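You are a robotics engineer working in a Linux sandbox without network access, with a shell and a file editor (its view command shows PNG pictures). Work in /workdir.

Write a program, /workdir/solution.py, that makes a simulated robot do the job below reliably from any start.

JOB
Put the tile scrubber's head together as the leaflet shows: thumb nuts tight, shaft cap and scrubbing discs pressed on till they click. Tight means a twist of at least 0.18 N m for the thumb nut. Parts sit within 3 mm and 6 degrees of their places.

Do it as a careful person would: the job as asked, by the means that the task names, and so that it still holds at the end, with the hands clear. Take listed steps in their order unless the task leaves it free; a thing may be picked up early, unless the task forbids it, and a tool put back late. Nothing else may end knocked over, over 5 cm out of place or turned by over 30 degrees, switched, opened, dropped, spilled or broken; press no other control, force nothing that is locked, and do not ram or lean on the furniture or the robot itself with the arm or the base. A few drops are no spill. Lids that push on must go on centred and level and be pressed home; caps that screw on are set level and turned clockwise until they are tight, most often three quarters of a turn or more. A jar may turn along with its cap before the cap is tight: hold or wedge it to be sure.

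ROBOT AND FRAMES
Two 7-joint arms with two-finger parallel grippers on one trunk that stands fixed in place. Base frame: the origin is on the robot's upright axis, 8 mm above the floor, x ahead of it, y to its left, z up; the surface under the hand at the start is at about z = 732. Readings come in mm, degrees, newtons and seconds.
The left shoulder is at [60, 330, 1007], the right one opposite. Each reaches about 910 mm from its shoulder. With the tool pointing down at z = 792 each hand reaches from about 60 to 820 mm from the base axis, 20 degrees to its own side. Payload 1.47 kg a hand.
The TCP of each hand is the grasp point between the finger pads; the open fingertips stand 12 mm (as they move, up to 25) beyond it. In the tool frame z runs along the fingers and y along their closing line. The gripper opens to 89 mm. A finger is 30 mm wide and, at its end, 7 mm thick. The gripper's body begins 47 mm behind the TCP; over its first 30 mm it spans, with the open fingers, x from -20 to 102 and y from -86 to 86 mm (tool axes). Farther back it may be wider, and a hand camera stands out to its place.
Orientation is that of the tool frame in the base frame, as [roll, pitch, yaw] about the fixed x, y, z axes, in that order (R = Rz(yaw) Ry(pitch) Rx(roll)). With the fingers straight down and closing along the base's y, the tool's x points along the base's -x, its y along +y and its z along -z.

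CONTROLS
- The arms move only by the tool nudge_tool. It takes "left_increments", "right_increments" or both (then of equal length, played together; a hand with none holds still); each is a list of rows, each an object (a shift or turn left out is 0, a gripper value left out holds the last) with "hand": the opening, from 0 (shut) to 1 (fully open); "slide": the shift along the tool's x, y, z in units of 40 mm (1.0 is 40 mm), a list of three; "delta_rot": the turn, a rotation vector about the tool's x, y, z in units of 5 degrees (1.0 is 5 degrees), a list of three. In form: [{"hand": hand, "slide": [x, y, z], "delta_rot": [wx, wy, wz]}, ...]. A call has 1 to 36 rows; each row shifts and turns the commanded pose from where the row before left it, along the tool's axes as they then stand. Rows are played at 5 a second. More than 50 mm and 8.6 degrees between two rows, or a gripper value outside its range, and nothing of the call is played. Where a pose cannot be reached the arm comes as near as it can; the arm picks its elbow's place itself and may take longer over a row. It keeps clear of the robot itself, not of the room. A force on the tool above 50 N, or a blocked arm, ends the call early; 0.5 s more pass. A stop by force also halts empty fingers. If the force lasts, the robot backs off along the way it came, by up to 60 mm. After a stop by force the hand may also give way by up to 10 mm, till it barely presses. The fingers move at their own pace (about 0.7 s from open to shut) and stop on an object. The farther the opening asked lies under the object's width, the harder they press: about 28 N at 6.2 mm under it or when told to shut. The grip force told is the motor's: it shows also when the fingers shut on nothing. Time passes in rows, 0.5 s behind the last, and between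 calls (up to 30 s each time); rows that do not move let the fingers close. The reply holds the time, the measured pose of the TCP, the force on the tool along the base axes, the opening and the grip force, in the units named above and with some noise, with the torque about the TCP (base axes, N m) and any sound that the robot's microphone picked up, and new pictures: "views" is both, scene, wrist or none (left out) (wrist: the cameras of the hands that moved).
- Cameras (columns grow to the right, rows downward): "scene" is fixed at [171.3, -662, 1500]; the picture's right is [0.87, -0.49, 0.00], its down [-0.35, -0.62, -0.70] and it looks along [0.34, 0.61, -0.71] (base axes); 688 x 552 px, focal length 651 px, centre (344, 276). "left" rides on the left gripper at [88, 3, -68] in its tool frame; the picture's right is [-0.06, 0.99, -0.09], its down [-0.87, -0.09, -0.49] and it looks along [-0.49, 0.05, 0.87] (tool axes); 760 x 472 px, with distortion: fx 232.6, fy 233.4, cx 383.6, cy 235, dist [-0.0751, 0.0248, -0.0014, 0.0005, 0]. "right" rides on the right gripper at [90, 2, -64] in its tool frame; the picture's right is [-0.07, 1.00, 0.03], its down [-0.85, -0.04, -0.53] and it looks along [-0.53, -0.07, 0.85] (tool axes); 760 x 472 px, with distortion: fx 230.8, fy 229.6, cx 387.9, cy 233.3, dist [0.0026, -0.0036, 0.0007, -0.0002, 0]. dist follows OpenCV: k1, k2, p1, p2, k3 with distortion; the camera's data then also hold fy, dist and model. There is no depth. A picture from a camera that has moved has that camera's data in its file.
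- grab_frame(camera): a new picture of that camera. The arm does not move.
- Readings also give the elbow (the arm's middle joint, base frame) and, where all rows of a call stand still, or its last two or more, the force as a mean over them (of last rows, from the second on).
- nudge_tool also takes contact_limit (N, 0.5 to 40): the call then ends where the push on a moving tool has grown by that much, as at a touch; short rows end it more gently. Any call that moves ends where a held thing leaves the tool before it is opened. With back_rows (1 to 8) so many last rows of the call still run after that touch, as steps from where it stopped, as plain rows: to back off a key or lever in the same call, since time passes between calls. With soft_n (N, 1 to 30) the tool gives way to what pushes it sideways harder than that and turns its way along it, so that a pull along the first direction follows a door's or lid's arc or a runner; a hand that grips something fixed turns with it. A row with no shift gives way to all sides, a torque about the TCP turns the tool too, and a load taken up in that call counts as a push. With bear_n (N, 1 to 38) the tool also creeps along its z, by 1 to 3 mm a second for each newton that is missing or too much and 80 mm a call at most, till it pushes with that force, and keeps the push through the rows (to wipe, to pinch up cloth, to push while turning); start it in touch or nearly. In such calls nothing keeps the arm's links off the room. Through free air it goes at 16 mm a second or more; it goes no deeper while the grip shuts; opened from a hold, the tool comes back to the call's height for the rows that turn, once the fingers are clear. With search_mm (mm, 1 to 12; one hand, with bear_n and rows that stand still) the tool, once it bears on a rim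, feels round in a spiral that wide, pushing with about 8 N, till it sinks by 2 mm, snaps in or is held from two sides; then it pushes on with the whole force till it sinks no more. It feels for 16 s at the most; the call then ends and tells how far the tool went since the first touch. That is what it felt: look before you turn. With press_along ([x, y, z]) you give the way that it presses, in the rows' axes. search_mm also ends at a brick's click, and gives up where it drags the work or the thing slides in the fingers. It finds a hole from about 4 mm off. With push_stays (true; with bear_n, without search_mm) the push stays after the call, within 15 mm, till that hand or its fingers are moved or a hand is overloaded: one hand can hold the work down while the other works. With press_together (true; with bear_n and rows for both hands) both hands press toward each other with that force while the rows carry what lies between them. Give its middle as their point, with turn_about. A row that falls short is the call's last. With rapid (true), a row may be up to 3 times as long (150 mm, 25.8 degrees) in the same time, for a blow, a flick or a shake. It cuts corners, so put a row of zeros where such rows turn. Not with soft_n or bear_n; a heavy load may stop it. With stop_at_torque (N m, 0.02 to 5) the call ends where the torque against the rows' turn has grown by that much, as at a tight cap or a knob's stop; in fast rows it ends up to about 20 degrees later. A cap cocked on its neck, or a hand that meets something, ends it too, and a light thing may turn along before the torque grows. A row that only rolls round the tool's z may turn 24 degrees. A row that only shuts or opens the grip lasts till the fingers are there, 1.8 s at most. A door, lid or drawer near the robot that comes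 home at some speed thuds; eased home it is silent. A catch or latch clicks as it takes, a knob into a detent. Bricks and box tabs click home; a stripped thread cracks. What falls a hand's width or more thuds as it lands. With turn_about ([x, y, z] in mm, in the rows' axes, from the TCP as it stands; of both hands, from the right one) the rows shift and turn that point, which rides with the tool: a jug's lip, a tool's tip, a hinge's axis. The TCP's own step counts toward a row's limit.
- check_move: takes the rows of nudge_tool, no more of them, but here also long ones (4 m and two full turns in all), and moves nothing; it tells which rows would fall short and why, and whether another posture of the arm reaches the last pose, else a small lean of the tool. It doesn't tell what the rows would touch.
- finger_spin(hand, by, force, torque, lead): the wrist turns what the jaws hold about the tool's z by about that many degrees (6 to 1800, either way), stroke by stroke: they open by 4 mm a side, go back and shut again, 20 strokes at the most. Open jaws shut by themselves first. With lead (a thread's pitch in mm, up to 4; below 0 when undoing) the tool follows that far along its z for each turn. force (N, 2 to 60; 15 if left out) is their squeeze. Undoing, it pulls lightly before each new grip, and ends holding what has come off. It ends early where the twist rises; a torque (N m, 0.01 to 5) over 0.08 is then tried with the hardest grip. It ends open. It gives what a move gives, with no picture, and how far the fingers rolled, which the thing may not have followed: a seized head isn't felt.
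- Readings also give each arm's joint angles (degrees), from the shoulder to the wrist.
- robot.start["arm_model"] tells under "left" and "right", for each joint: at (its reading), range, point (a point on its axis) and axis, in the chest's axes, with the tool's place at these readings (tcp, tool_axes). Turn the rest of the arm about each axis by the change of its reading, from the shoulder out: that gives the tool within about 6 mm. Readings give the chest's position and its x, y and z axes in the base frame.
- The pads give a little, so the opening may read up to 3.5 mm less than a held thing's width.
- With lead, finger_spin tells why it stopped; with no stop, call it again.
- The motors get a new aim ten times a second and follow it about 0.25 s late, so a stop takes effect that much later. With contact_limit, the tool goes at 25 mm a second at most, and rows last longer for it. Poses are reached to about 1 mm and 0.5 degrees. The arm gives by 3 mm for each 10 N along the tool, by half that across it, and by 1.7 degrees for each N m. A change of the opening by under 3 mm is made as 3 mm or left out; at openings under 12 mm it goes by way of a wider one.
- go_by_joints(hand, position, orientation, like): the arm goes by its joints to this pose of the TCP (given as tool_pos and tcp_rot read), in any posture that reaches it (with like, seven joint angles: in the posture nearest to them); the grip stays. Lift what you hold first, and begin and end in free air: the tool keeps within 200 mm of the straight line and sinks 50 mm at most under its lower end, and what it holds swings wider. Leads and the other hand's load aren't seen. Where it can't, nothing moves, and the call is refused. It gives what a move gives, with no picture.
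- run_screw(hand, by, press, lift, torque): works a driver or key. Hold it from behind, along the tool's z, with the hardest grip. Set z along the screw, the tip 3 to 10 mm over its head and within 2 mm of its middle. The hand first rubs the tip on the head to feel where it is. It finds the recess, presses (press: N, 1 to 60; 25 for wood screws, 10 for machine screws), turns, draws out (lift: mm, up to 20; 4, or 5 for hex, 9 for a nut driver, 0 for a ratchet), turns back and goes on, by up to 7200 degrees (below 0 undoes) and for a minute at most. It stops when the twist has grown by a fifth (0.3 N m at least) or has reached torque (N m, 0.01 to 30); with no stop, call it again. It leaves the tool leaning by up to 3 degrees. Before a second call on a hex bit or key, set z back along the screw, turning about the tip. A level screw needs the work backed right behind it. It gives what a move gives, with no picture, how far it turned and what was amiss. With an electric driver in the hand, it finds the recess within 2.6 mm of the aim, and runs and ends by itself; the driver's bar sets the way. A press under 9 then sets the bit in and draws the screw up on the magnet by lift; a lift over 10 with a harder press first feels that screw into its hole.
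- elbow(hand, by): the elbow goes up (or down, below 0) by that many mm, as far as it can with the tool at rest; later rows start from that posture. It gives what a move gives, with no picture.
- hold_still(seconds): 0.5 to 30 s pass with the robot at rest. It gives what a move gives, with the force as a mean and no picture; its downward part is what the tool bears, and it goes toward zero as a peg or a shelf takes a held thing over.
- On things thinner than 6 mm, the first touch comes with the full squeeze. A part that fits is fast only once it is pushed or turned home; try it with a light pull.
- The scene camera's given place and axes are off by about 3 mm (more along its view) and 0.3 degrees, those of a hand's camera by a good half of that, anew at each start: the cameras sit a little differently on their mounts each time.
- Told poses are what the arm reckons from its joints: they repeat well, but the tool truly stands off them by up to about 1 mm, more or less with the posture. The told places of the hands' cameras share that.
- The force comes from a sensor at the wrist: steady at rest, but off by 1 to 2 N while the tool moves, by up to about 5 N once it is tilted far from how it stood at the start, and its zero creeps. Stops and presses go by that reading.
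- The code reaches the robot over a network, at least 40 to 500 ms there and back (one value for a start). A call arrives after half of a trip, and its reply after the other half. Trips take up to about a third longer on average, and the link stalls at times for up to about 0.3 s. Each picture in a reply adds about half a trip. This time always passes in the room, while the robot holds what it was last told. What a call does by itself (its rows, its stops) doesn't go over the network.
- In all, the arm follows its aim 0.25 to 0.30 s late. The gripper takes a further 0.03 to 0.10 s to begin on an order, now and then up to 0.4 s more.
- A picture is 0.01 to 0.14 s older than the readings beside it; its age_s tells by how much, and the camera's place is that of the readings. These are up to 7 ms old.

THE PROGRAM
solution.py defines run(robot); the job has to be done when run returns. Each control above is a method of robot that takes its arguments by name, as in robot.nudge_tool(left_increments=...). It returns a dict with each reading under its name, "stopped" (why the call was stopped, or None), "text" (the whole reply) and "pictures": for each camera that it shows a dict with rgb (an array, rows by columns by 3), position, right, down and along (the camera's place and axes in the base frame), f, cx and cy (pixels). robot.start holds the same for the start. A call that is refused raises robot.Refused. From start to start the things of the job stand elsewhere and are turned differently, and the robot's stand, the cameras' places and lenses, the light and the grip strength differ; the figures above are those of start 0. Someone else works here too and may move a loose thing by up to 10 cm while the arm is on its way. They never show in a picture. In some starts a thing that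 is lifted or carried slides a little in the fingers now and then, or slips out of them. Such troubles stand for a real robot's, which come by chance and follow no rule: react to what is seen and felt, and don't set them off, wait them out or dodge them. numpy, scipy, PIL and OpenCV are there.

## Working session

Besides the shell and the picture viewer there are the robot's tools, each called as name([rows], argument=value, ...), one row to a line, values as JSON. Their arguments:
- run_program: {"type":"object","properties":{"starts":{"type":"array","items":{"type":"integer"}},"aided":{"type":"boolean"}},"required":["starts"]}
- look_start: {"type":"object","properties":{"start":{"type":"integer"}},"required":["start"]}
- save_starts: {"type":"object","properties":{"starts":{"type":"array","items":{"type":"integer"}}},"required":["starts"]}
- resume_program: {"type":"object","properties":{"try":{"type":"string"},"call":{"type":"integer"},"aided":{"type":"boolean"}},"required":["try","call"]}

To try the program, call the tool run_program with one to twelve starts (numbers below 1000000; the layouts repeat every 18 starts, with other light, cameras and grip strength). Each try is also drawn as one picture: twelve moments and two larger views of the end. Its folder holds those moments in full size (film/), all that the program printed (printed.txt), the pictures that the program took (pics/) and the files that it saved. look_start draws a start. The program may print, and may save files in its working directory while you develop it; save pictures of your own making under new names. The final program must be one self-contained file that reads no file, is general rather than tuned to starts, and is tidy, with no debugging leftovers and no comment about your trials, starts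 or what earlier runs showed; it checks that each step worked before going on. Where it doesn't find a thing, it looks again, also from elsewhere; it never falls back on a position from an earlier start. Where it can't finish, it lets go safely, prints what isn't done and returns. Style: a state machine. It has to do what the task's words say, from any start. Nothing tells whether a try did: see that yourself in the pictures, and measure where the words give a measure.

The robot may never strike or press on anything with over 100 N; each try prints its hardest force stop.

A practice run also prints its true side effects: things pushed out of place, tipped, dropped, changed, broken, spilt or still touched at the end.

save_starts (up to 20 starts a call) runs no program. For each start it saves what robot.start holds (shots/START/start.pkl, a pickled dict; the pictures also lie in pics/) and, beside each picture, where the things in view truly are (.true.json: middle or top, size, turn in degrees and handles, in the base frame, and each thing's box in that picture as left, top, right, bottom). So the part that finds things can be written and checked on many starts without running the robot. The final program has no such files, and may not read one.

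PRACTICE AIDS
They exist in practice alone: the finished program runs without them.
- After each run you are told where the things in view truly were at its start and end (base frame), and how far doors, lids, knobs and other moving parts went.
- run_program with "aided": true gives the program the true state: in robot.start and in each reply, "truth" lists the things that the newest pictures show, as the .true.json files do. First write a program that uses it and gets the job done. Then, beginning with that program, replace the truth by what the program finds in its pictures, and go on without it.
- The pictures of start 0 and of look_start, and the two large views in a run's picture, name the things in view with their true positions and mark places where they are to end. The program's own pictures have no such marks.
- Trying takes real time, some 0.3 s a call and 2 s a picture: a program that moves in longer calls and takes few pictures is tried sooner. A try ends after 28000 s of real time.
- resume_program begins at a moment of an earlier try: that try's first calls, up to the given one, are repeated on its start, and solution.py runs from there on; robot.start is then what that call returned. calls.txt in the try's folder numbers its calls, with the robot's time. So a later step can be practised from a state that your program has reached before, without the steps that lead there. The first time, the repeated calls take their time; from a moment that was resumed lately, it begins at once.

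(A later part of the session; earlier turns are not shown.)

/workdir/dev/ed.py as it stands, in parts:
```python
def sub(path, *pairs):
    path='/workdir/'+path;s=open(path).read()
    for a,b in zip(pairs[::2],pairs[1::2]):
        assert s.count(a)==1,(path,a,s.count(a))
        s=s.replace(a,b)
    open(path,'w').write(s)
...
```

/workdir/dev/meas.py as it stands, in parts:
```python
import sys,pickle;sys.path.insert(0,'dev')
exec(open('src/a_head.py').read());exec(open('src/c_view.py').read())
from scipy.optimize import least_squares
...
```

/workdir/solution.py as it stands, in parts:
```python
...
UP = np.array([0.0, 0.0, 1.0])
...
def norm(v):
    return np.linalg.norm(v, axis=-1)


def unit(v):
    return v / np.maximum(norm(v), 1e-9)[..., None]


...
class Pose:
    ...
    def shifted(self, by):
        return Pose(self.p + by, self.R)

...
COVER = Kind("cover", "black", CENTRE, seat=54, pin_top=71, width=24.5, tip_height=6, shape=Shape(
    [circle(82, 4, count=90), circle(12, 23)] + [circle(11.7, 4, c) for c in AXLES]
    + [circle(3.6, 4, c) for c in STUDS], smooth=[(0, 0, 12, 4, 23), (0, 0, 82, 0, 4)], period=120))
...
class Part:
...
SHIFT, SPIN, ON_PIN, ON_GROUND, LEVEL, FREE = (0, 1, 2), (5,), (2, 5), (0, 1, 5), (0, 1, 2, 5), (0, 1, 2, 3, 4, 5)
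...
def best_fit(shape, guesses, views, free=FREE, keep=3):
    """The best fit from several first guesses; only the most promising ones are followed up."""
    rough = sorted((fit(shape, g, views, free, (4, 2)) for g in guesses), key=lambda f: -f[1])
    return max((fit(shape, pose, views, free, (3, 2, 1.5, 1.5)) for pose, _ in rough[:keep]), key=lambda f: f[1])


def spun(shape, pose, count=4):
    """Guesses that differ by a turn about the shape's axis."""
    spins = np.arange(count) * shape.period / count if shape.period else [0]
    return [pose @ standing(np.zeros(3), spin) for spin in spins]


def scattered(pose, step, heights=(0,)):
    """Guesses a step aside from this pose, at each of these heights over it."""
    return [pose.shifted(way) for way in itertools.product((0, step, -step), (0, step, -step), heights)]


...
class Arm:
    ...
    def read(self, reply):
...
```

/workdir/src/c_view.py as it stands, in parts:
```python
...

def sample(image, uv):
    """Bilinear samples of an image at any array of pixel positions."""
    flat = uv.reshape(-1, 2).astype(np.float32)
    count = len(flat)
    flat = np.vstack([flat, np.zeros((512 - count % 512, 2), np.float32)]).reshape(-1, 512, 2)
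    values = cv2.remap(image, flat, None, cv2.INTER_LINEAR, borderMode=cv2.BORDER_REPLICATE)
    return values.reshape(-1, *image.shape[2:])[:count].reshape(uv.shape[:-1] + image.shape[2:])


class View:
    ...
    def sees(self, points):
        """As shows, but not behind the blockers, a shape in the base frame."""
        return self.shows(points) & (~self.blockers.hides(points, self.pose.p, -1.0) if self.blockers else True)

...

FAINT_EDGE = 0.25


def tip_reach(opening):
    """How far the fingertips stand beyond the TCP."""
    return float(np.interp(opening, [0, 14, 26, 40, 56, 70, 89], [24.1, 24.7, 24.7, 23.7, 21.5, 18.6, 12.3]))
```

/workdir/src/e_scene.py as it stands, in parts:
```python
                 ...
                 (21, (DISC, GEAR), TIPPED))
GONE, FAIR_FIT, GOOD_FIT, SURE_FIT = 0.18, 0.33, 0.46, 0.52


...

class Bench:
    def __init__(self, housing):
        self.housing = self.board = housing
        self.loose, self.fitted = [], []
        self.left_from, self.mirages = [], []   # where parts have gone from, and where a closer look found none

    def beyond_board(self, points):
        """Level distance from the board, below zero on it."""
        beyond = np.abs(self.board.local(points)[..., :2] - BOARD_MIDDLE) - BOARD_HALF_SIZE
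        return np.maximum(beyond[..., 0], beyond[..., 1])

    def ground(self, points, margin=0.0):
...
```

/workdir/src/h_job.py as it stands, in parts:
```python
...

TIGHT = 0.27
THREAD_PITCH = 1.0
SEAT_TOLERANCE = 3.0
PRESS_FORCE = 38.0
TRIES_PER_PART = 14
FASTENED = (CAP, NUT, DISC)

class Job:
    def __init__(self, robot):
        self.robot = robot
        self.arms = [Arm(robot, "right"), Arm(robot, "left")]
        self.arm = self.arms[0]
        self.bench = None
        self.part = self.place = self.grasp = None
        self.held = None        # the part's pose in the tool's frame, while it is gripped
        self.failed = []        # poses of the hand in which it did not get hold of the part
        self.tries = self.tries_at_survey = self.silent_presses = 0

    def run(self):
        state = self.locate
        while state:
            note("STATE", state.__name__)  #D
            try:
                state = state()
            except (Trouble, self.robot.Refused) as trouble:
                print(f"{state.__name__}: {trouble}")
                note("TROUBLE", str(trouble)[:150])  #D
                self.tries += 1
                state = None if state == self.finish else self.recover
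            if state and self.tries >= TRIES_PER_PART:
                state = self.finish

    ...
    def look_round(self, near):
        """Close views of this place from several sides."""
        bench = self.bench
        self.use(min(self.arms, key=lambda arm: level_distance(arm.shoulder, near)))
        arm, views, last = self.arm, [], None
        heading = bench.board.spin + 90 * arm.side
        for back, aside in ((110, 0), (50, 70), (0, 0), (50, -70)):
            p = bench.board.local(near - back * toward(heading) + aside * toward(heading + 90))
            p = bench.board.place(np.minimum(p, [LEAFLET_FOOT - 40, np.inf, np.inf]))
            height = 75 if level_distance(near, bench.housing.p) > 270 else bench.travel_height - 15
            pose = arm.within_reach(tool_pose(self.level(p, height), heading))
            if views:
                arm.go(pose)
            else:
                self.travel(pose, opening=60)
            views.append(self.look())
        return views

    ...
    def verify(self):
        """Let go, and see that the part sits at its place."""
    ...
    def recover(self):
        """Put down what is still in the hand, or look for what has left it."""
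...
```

```bash
cd /workdir && sed -n 261,500p src/h_job.py; cat dev/mc.py
```

```text
        note("close", seen.score, seen.pose.p - part.pose.p)  #D
        in_sight = view.sees(part.hull).mean() > 0.6 and (grasp.square or len(self.failed) < 3)
        if in_sight and (seen.score < (FAIR_FIT if grasp.square else GONE) or norm(seen.pose.p - part.pose.p) > 5):
            raise Trouble(f"the {part.kind.name} has moved")
        if in_sight and grasp.square:
            part.pose = measure(part.kind, [seen.pose], [view, self.view_from_above], ON_GROUND).pose
            note("two views", part.pose.p - seen.pose.p, "free", measure(part.kind, [seen.pose], [view, self.view_from_above], LEVEL).pose.p - seen.pose.p)  #D
        tool = part.pose @ grasp.tool
        if not arm.move(tool, contact_limit=5, stride=5) and norm(arm.miss(tool)[:3]) > 2.5:
            raise Trouble("the fingers met something on the way in")
        arm.set_opening(0)
        self.held = arm.pose.inverse() @ part.pose
        self.held.p[1] -= self.held.place(part.kind.shape.middle)[1]
        note("held", self.held.p)  #D
        self.bench.loose.remove(part)
        self.check_grip()
        if not arm.shift(16 * UP, stride=8, contact_limit=10):
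            arm.move(tool, stride=8)
            self.let_go()
            raise Trouble(f"the {part.kind.name} does not come up")
        self.check_grip()
        self.failed = []
        reaches = carry_cost(self.bench, arm, self.bench.housing.place(self.place)) < IMPOSSIBLE
        return self.align if grasp.square and reaches else self.set_down

    def set_down(self):
        """Stand the held part on a free spot, to take it again squarely or with the other hand."""
        bench, arm, kind = self.bench, self.arm, self.part.kind
        self.part.pose = self.in_hand
        options = ranked_set_downs(bench, self.arms, arm, self.part, self.grasp, bench.housing.place(self.place))
        ways = (self.way_with_load(tool.shifted(bench.carry_height * UP)) for tool in options[:60:3])
        way = next(filter(arm.can_follow, ways), None)
        if way is None:
            raise Trouble(f"there is no room to put the {kind.name} down")
        arm.go(*way)
        self.lower(bench.carry_height + 3, force=2.5, stride=2)
        spot = self.level(self.in_hand.place(kind.shape.middle), kind.shape.height / 2)
        self.let_go(self.grasp.opening - self.grasp.width)
        arm.go(arm.aim.shifted(12 * UP - 25 * arm.aim.axis), stride=10)
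        bench.hunt(kind, spot, self.look_round(spot))
        self.tries += 1
        return self.choose

    def seat_pose(self, height, spin):
        """The hand's pose that holds the part at this height over its place."""
        return standing(self.bench.housing.place(self.place + height * UP), spin) @ self.held.inverse()

    def seat_spins(self):
        """The spins in which the held part goes onto its place."""
        kind = self.part.kind
        if kind is COVER:
            return self.bench.housing.spin + np.arange(0, 360, 120)
        if kind is GEAR:
            axle = self.bench.housing.spin + bearing(self.place)
            return axle + 10 - (self.bench.fitted[0].pose.spin - axle) * 10 / 18 + np.arange(0, 360, 20)
        return self.in_hand.spin + np.arange(0, 360, 10)

    def align(self):
        """Bring the part over its place, and measure both in one picture."""
        bench, arm, kind = self.bench, self.arm, self.part.kind
        obstacles = bench.obstacles()

        def cost(spin):
            tool = self.seat_pose(kind.seat, spin)
            wanted = 130 if kind is NUT else arm.wrist_angle(arm.pose)
            return hand_cost(bench, obstacles, arm, tool, kind.width + 8) + abs(arm.wrist_angle(tool) - wanted) / 200

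        spin = min(self.seat_spins(), key=cost)
        hover = self.seat_pose(kind.pin_top + (25 if kind is DISC else 14), spin)
        arm.go(*self.way_with_load(arm.within_reach(hover.shifted(-90 * hover.R[:, 0])) if kind is COVER else hover))
        self.check_grip()
        view, expected = arm.look(), self.in_hand
        guesses = [guess for pose in scattered(expected, 1.5) for guess in spun(kind.shape, pose, 1 if kind is COVER else 3)]
        seen = Part(kind, *best_fit(kind.shape, guesses, [view], ON_GROUND))
        free = Part(kind, *fit(kind.shape, seen.pose, [view], FREE)); note("inhand", kind.name, seen.score, arm.pose.local(seen.pose.p) - self.held.p, wrap(seen.pose.spin - expected.spin), "free", free.score, arm.pose.local(free.pose.p) - self.held.p, lean_to(free.pose.axis) @ arm.pose.R)  #D
        if seen.score < FAIR_FIT or norm(seen.pose.p - expected.p) > 2.0 + 0.15 * self.tries:
            return self.set_down
        self.held = arm.pose.inverse() @ seen.pose
        view.clear &= 1 - cv2.dilate(view.footprint([seen.hull]), np.ones((7, 7), np.uint8))
        bench.follow_housing(view)
        if kind is GEAR:
            pinion = bench.fitted[0]
            pinion.pose = measure(PINION, spun(PINION.shape, pinion.pose, 9), [view], SPIN).pose
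            note("pinion spin", wrap(pinion.pose.spin, 36))  #D
        spin = min(self.seat_spins(), key=lambda other: abs(wrap(other - self.in_hand.spin)))
        arm.go(self.seat_pose(self.height, spin))
        goal = self.seat_pose(kind.pin_top + 3, spin)
        if not arm.move(goal, contact_limit=5, stride=5) and norm(arm.miss(goal)[:3]) > 2.5:
            raise Trouble(f"something is in the way of the {kind.name}")
        arm.settle(goal)
        note("miss", arm.miss(goal))  #D
        return self.insert

    def insert(self):
        """Lower the part onto its pin, feeling for the hole where it catches."""
        arm, kind = self.arm, self.part.kind
        enough = kind.pin_top - 3.5 if kind in FASTENED else kind.seat + 2
        arm.heard = ""
        spin, twists = self.in_hand.spin, iter((2, -2, 4, -4, 6, -6, 8, -8, 10))
        for _ in range(12):
            if self.height > kind.pin_top:
                self.lower(self.height - kind.pin_top + 3, stride=2)
            if not arm.stopped or self.height < kind.pin_top - 2.5:
                self.lower(self.height - kind.seat + 2)
            note("height", self.height, arm.miss(self.seat_pose(self.height, spin))[:2])  #D
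            if norm(arm.miss(self.seat_pose(self.height, self.in_hand.spin))[:2]) > 5:
                break
            if self.height < enough:
                self.part.pose = self.in_hand
                return self.fasten
            if kind is GEAR and abs(self.height - PINION.seat - 12) < 2:
                arm.shift(2 * UP)
                arm.go(self.seat_pose(self.height, spin + next(twists, 0)))
            else:
                arm.bear(8, search_mm=3)
                note("searched", self.height, arm.miss(self.seat_pose(self.height, spin))[:2])  #D
                arm.stopped = None
        raise Trouble(f"the {kind.name} does not go on")

    def fasten(self):
        kind = self.part.kind
        return self.screw if kind is NUT else self.press if kind in FASTENED else self.verify

    def over_part(self, rise):
        """The hand's pose with the fingertips this far over the underside of the part on its place."""
        return tool_pose(self.part.pose.p + (rise + tip_reach(0)) * UP, heading_and_lean(self.arm.aim)[0])

    def feel_top(self):
        """Touch the part's top with the shut fingers. Returns how far it stands proud of its seat."""
        arm, kind = self.arm, self.part.kind
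        above = self.over_part(kind.shape.height + 6)
        if level_distance(arm.pose.p, above.p) > 8:
            self.travel(above)
        arm.go(above, stride=10)
        arm.set_opening(0)
        arm.settle(above, tolerance=0.6)
        self.lower(22, force=3, stride=2)
        return self.proud

    @property
    def proud(self):
        kind = self.part.kind
        return self.arm.pose.p[2] - tip_reach(0) - self.bench.housing.p[2] - kind.seat - kind.shape.height

    def press(self):
        """Press the part home with the shut fingers until it clicks."""
        arm = self.arm
        if self.held:
            self.let_go()
        before = self.feel_top()
        for force in (12, 20, 26, 32, PRESS_FORCE, PRESS_FORCE):
            arm.bear(force, soft_n=4)
            if "snap" in arm.heard:
                break
        proud = self.proud
        note("pressed", arm.heard, force, before, proud)  #D
        arm.shift(36 * UP, stride=6)
        self.silent_presses = 0 if "snap" in arm.heard else self.silent_presses + 1
        if self.silent_presses % 3 or abs(proud) > SEAT_TOLERANCE:
            raise Trouble(f"the {self.part.kind.name} did not click home")
        return self.record

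    def screw(self):
        """Start the nut under a light push, run it down and tighten it."""
        arm = self.arm
        if not self.held:
            self.travel(self.over_part(NUT.shape.height + 4), opening=NUT.width + 12)
            arm.move(self.over_part(NUT.tip_height), contact_limit=4, stride=4)
            arm.set_opening(0)
        self.held = None
        arm.roll(arm.side * arm.joints[6] + 140, rows=14, bear_n=3, stop_at_torque=0.1)
        for _ in range(4):
            arm.call("finger_spin", by=720, lead=THREAD_PITCH, torque=TIGHT)
            if arm.stopped:
                break
        arm.set_opening(0)
        arm.roll(10, rows=10, stop_at_torque=TIGHT - 0.03)
        holds = "torque" in str(arm.stopped)
        self.let_go()
        proud = self.feel_top()
        note("screwed", holds, proud)  #D
        if not holds or abs(proud) > SEAT_TOLERANCE:
            raise Trouble("the thumb nut is not tight on the cover")
        return self.record

    def verify(self):
        """Let go, and see that the part sits at its place."""
        bench, arm, kind = self.bench, self.arm, self.part.kind
        if self.held:
            self.let_go()
        arm.go(Pose(self.level(self.part.pose.p, 108), arm.aim.R), stride=15)
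        arm.set_opening(70)
        view = arm.look()
        bench.follow_housing(view)
        view.blockers = bench.blockers()
        seat = standing(bench.housing.place(self.place + kind.seat * UP), self.part.pose.spin)
        guesses = [guess for up in range(0, 13, 2) for guess in spun(kind.shape, seat.shifted(up * UP), 1 if kind is COVER else 3)]
        self.part.pose, share = best_fit(kind.shape, guesses, [view], ON_PIN)
        note("SEATED", kind.name, share, self.part.pose.p[2] - seat.p[2], 0)  #D
        if share < FAIR_FIT or abs(self.part.pose.p[2] - seat.p[2]) > SEAT_TOLERANCE:
            raise Trouble(f"the {kind.name} is not seen at its place")
        return self.record

    def record(self):
        self.part.pose = standing(self.bench.housing.place(self.place + self.part.kind.seat * UP), self.part.pose.spin)
        self.bench.fitted.append(self.part)
        self.part, self.tries, self.tries_at_survey = None, 0, 0
        return self.choose

    def recover(self):
        """Put down what is still in the hand, or look for what has left it."""
        arm = self.arm
        if not self.bench or not all(arm.board_level for arm in self.arms):
            return self.locate
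        if self.held and arm.opening > 5 and self.height > 12:
            return self.set_down
        if self.held:
            self.let_go(12)
        self.rise()
        return self.retrieve if self.part and self.part not in self.bench.loose else self.choose

    def finish(self):
        """Leave with empty hands, and say what is left to do."""
        if self.to_do:
            print("Not fitted:", ", ".join(kind.name for kind in self.to_do))
        if self.held:
            self.arm.shift(-(self.height + BOARD_THICKNESS) * UP, contact_limit=3)
            self.let_go(12)
        self.withdraw()


def run(robot):
    robot = spy(robot)  #D
    Job(robot).run()
exec(open('dev/lib.py').read())
import copy
res=[]
def note(*a): res.append(a[1][0] if len(a[1]) else 9999)
v=lv(views_of('019_start20','inspect')[-1]);j=job_of(v);b=j.bench;b.loose=[];F=list(b.fitted)
rng=np.random.default_rng(int(sys.argv[1]))
for kind,nf,tilt,inside in eval(sys.argv[2]):
    b.fitted=F[:nf];ob=b.obstacles();res.clear()
    while len(res)<10:
        r=np.sqrt(rng.uniform(25**2,72**2)) if inside else rng.uniform(88,88+kind.shape.radius+6);a=rng.uniform(0,360)
        P=Pose(np.zeros(3),turn(tilt*toward(rng.uniform(0,360))));h=P.place(kind.shape.hull)
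        P=P.shifted(b.housing.place(r*toward(a)+(34.3 if inside else 0)*UP)-at_height(P.place(kind.shape.middle),h[:,2].min()))
        p=Part(kind,P)
        if gap_to(ob,p.hull)<0: continue
        b.loose=[p];ranked_grasps(b,j.arms,p,False,[]);b.loose=[]
    print(kind.name,tilt,inside,np.sort(res).round(),flush=True)
```

```bash
cd /workdir && dev/mk final && awk 'length>120{print FILENAME":"FNR": "$0}' solution.py; python3 -m pyflakes solution.py 2>/dev/null; python3 - <<'P'
import re,collections
s=open('solution.py').read()
c=collections.Counter(re.findall(r'[A-Za-z_][A-Za-z_0-9]*',re.sub(r'""".*?"""','',s,flags=re.S)))
import ast
t=ast.parse(s)
names=set()
for n in ast.walk(t):
    if isinstance(n,(ast.FunctionDef,ast.ClassDef)): names.add(n.name)
    if isinstance(n,ast.Name) and isinstance(n.ctx,ast.Store): names.add(n.id)
    if isinstance(n,ast.Attribute) and isinstance(n.ctx,ast.Store): names.add(n.attr)
    if isinstance(n,ast.arg): names.add(n.arg)
print([n for n in names if c[n]<2])
P
grep -n "\.torque\|\.force\b\|\.reply" solution.py; cat dev/spy.py; cat dev/ed.py; nproc
```

```text
1571 solution.py
solution.py:642:         first = max(views, key=lambda view: view.sees(near + offsets[::7] + 8 * UP).mean() + unit(view.pose.p - near)[2])
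solution.py:871:             count = np.ceil(max(norm(goal.p - start.p) / stride, (abs(sweep) + norm(end_lean - lean)) / swing, 1) - 0.01)
solution.py:1419:         guesses = [guess for pose in scattered(expected, 1.5) for guess in spun(kind.shape, pose, 1 if kind is COVER else 3)]
solution.py:1536:         guesses = [guess for up in range(0, 13, 2) for guess in spun(kind.shape, seat.shifted(up * UP), 1 if kind is COVER else 3)]
['__matmul__', 'last']
814:        self.reply = reply
817:        self.opening, self.force = own["grip_width"], np.array(own["contact_force"])
818:        self.torque = np.array(own["wrist_torque"])


import pickle, time
class Spy:
    def __init__(s,robot):
        s.r=robot;s.start=robot.start;s.Refused=robot.Refused;s.n=0;s.truth=robot.start.get('truth');s.last=robot.start;s.f=open('log.txt','w');s.t0=time.time();s.meta={}
    def __getattr__(s,name):
        def f(**kw):
            try: r=getattr(s.r,name)(**kw)
            except s.Refused as e:
                s.f.write(f'REFUSED {name} {e}\n');s.f.flush();raise
            s.n+=1
            if name=='grab_frame':
                s.truth=r.get('truth')
                pic=r['pictures'][kw['camera']]
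                pickle.dump({'pic':{k:v for k,v in pic.items() if k!='rgb'},'png':cv2.imencode('.png',pic['rgb'])[1],'cam':kw['camera'],'truth':s.truth,'meta':dict(s.meta),'last':{k:v for k,v in s.last.items() if k not in('pictures','truth')}},open(f'v{s.n:04d}.pkl','wb'))
                s.f.write(f"{s.n} pic {kw['camera']}\n")
            elif name=='check_move': s.f.write(f"{s.n} check {r['text'][:400]!r}\n")
            else:
                s.last=r;h=kw.get('hand') or ('left' if 'left_increments' in kw else 'right')
                std=('tool_pos','tcp_rot','contact_force','wrist_torque','grip_width','finger_force','joint angles','elbow','mean force')
                ex={k:(v[:220] if k=='stopped' else v) for k,v in r.items() if v and not(k.split('_',1)[-1] in std or 'allow' in k or k.startswith('chest') or k.startswith('stopped ') or k in('t','text','pictures','truth'))}
                a={k:(len(v) if k.endswith('increments') else round(v,2) if isinstance(v,float) else v) for k,v in kw.items() if k not in('hand','position','orientation','like')}
                a=' '.join(f"{'n' if k.endswith('ments') else k}={v}" for k,v in a.items())
                s.f.write(f"{s.n} t{r['t']} {name[:6]} {h[0]} {a} P{r[h+'_tool_pos']} R{r[h+'_tcp_rot']} F{r[h+'_contact_force']} Tz{r[h+'_wrist_torque'][2]} w{r[h+'_grip_width']} {ex or ''} |J{[int(j) for j in r[h+'_joint angles']]} T{r[h+'_wrist_torque']} g{r[h+'_finger_force']} rt{time.time()-s.t0:.0f}\n".replace(', ',','))
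            s.f.flush();return r
        return f
    def note(s,*a):
        s.f.write('# '+' '.join(str(np.round(x,2)) if isinstance(x,(float,np.ndarray)) else str(x) for x in a)+'\n');s.f.flush()
SPY=[None]
np.set_printoptions(precision=2,suppress=True,linewidth=200)
def spy(robot):
    SPY[0]=Spy(robot);return SPY[0]
def note(*a):
    if SPY[0] is None: return
    SPY[0].note(*a)
    if a[0]=='STATE':
        import sys
        job=sys._getframe(1).f_locals['self'];S=SPY[0]
        S.meta={x.name:x.mount for x in job.arms};S.meta['tag']=a[1]
        P=lambda p:None if p is None else (p.p,p.R)
        Q=lambda q:None if q is None else (LEAFLET_ORDER.index(q.kind),P(q.pose),q.score)
        b=job.bench
        if b:
            st=dict(state=a[1],arm=job.arms.index(job.arm),arms=[(x.mount,x.board_level,x.parked,P(x.aim)) for x in job.arms],housing=P(b.housing),board=P(b.board),loose=[Q(q) for q in b.loose],fitted=[Q(q) for q in b.fitted],part=b.loose.index(job.part) if job.part in b.loose else Q(job.part),place=job.place,held=P(job.held),grasp=job.grasp and (P(job.grasp.tool),job.grasp.width,job.grasp.opening,job.grasp.pitch,job.grasp.square))
            S.meta['st']=st
            pickle.dump(st,open(f's{S.n:04d}_{a[1]}.pkl','wb'))
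def restore(job,st):
    P=lambda p:None if p is None else Pose(*p)
    Q=lambda q:None if q is None else Part(LEAFLET_ORDER[q[0]],P(q[1]),q[2])
    for x,(m,h,k,aim) in zip(job.arms,st['arms']): x.mount[:]=m;x.board_level=h[0][2] if isinstance(h,tuple) else h;x.parked=k;x.aim=P(aim)
    job.arm=job.arms[st['arm']];b=job.bench=Bench(P(st['housing']));b.board=P(st['board']);b.loose=[Q(q) for q in st['loose']];b.fitted=[Q(q) for q in st['fitted']]
    job.part=b.loose[st['part']] if isinstance(st['part'],int) else Q(st['part']);job.place=st['place'];job.held=P(st['held']);job.grasp=st['grasp'] and Grasp(P(st['grasp'][0]),*st['grasp'][1:])
    return getattr(job,st['state'])
def report(job):
    b=job.bench;note('FOUND',len(b.loose),'+',len(b.fitted),'missing',[k.name for k in LEAFLET_ORDER if b.missing(k)],'odd',[(p.kind.name,round(p.pose.tilt),round(p.score,2)) for p in b.loose if not b.stands_on_board(p)])
def sub(path, *pairs):
    path='/workdir/'+path;s=open(path).read()
    for a,b in zip(pairs[::2],pairs[1::2]):
        assert s.count(a)==1,(path,a,s.count(a))
        s=s.replace(a,b)
    open(path,'w').write(s)
def cut(path,a,b,new):
    path='/workdir/'+path;s=open(path).read();i=s.index(a);j=s.index(b,i) if b else len(s);open(path,'w').write(s[:i]+new+s[j:])
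2
```

```bash
cd /workdir && python3 - <<'P'
exec(open('dev/ed.py').read())
sub('src/e_scene.py',
"""        first = max(views, key=lambda view: view.sees(near + offsets[::7] + 8 * UP).mean() + unit(view.pose.p - near)[2])
""",
"""        patch = near + offsets[::7] + 8 * UP
        first = max(views, key=lambda view: view.sees(patch).mean() + unit(view.pose.p - near)[2])
""",
"""class Bench:
    def __init__""",
'''class Bench:
    """What is known of the housing and of the parts, loose and fitted."""

    def __init__''',
"GONE, FAIR_FIT, GOOD_FIT, SURE_FIT = 0.18, 0.33, 0.46, 0.52\n",
"GONE, FAIR_FIT, GOOD_FIT, SURE_FIT = 0.18, 0.33, 0.46, 0.52     # scores of a fit\n")
sub('src/f_arm.py',
"""            count = np.ceil(max(norm(goal.p - start.p) / stride, (abs(sweep) + norm(end_lean - lean)) / swing, 1) - 0.01)
""",
"""            turning = abs(sweep) + norm(end_lean - lean)
            count = np.ceil(max(norm(goal.p - start.p) / stride, turning / swing, 1) - 0.01)
""",
"        self.reply = reply\n","",
"""        self.opening, self.force = own["grip_width"], np.array(own["contact_force"])
        self.torque = np.array(own["wrist_torque"])
        self.joints = np.array(own["joint angles"])
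""",
"""        self.opening, self.joints = own["grip_width"], np.array(own["joint angles"])
""")
sub('src/c_view.py',
"""FAINT_EDGE = 0.25


def tip_reach""","def tip_reach",
"def sample(image, uv):","FAINT_EDGE = 0.25\n\n\ndef sample(image, uv):")
sub('src/h_job.py',
"arm, views, last = self.arm, [], None","arm, views = self.arm, []",
"""        guesses = [guess for pose in scattered(expected, 1.5) for guess in spun(kind.shape, pose, 1 if kind is COVER else 3)]
        seen = Part(kind, *best_fit(kind.shape, guesses, [view], ON_GROUND))
""",
"""        seen = Part(kind, *best_fit(kind.shape, with_spins(kind, scattered(expected, 1.5)), [view], ON_GROUND))
""",
"""        guesses = [guess for up in range(0, 13, 2) for guess in spun(kind.shape, seat.shifted(up * UP), 1 if kind is COVER else 3)]
""",
"""        guesses = with_spins(kind, [seat.shifted(up * UP) for up in range(0, 13, 2)])
""",
"""TIGHT = 0.27
THREAD_PITCH = 1.0
SEAT_TOLERANCE = 3.0
PRESS_FORCE = 38.0
""",
"""TIGHT = 0.27                                # N m, safely over the 0.18 that the job asks for
THREAD_PITCH = 1.0
SEAT_TOLERANCE = 3.0
PRESS_FORCES = (12, 20, 26, 32, 38, 38)     # N, in turn until the part clicks
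""",
"for force in (12, 20, 26, 32, PRESS_FORCE, PRESS_FORCE):","for force in PRESS_FORCES:",
"""

class Job:
""",
'''

def with_spins(kind, poses):
    """These guesses, each in several spins; only the cover's spin is known well enough."""
    return [guess for pose in poses for guess in spun(kind.shape, pose, 1 if kind is COVER else 3)]


class Job:
    """locate > survey > choose > approach > pick > align > insert > fasten > record > choose ... > finish

    fasten leads to press, screw or verify. A part that has fallen over is seen to by inspect; set_down
    stands it up again, or passes it to the other hand. Any trouble leads to recover.
    """

''',
"self.part = self.place = self.grasp = None","self.part = self.place = self.grasp = self.view_from_above = None",
"except (Trouble, self.robot.Refused) as trouble:","except (Trouble, self.robot.Refused, np.linalg.LinAlgError) as trouble:")
P
dev/mk final && awk 'length>120{print FILENAME":"FNR": "$0}' solution.py; dev/mk && (timeout 570 python3 dev/t2.py 1 5 6 8 9 12 > /tmp/t2a.txt 2>&1 & timeout 570 python3 dev/t2.py 13 14 15 16 17 26 > /tmp/t2b.txt 2>&1; wait; cat /tmp/t2a.txt /tmp/t2b.txt | cut -c1-220)
```

```text
1582 solution.py
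1664 solution.py
1 14 15 minup bush3:0.44@0,d2.0 odd gear20:0.67@21,d0.5 WRONG REJ
    close gear21:0.62@21,d0.6
5 11 15 minup bush0:0.53@0,d1.6 odd bush37:0.56@35,d0.8 nut66:0.44@66,d1.2 WRONG REJ nut36:0.33
    close bush36:0.60@35,d0.5 nut68:0.46@66,d0.8
6 8 15 minup nut0:0.60@0,d1.0 odd disc20:0.80@20,d0.6 WRONG REJ
    close disc19:0.66@20,d0.5
8 7 15 minup nut0:0.52@0,d0.6 odd nut67:0.47@62,d1.4 cap91:0.62@90,d1.1 WRONG REJ
    close cap92:0.60@90,d1.0 nut62:0.48@62,d1.6
9 17 15 minup cap0:0.41@0,d0.8 odd disc20:0.73@20,d1.4 gear23:0.65@24,d1.1 WRONG REJ
    close cap4:0.63@0,d1.4 disc20:0.69@20,d0.4 gear24:0.64@24,d0.7
12 8 15 minup cap0:0.62@0,d0.6 odd nut62:0.49@57,d3.0 WRONG REJ
    close nut60:0.58@57,d1.0
13 12 15 minup bush0:0.52@0,d2.5 odd disc20:0.72@20,d1.3 nut18:0.44@23,d0.6 WRONG REJ
    close disc20:0.70@20,d0.7 nut22:0.52@23,d1.8
14 12 15 minup disc0:0.52@0,d1.5 odd gear18:0.58@18,d2.1 bush103:0.42@104,d1.9 WRONG REJ
    close bush104:0.44@104,d1.0 gear18:0.50@18,d1.0
15 7 15 minup cover0:0.55@0,d0.8 odd nut56:0.56@56,d0.1 WRONG REJ
    close nut59:0.64@56,d1.1
16 10 15 minup nut0:0.63@0,d1.0 odd disc19:0.77@19,d1.3 bush40:0.56@39,d1.4 WRONG REJ
    close bush40:0.63@39,d0.6 cap2:0.54@0,d1.1 disc19:0.63@19,d0.6
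17 8 15 minup cap0:0.53@0,d1.1 odd nut68:0.58@66,d1.6 nut89:0.49@90,d0.9 WRONG REJ
    close nut66:0.57@66,d1.9 nut88:0.42@90,d0.9
26 7 15 minup nut0:0.51@0,d0.3 odd nut59:0.48@62,d1.6 cap93:0.62@90,d1.3 WRONG REJ
    close cap91:0.54@90,d1.4 nut64:0.51@62,d1.9
```

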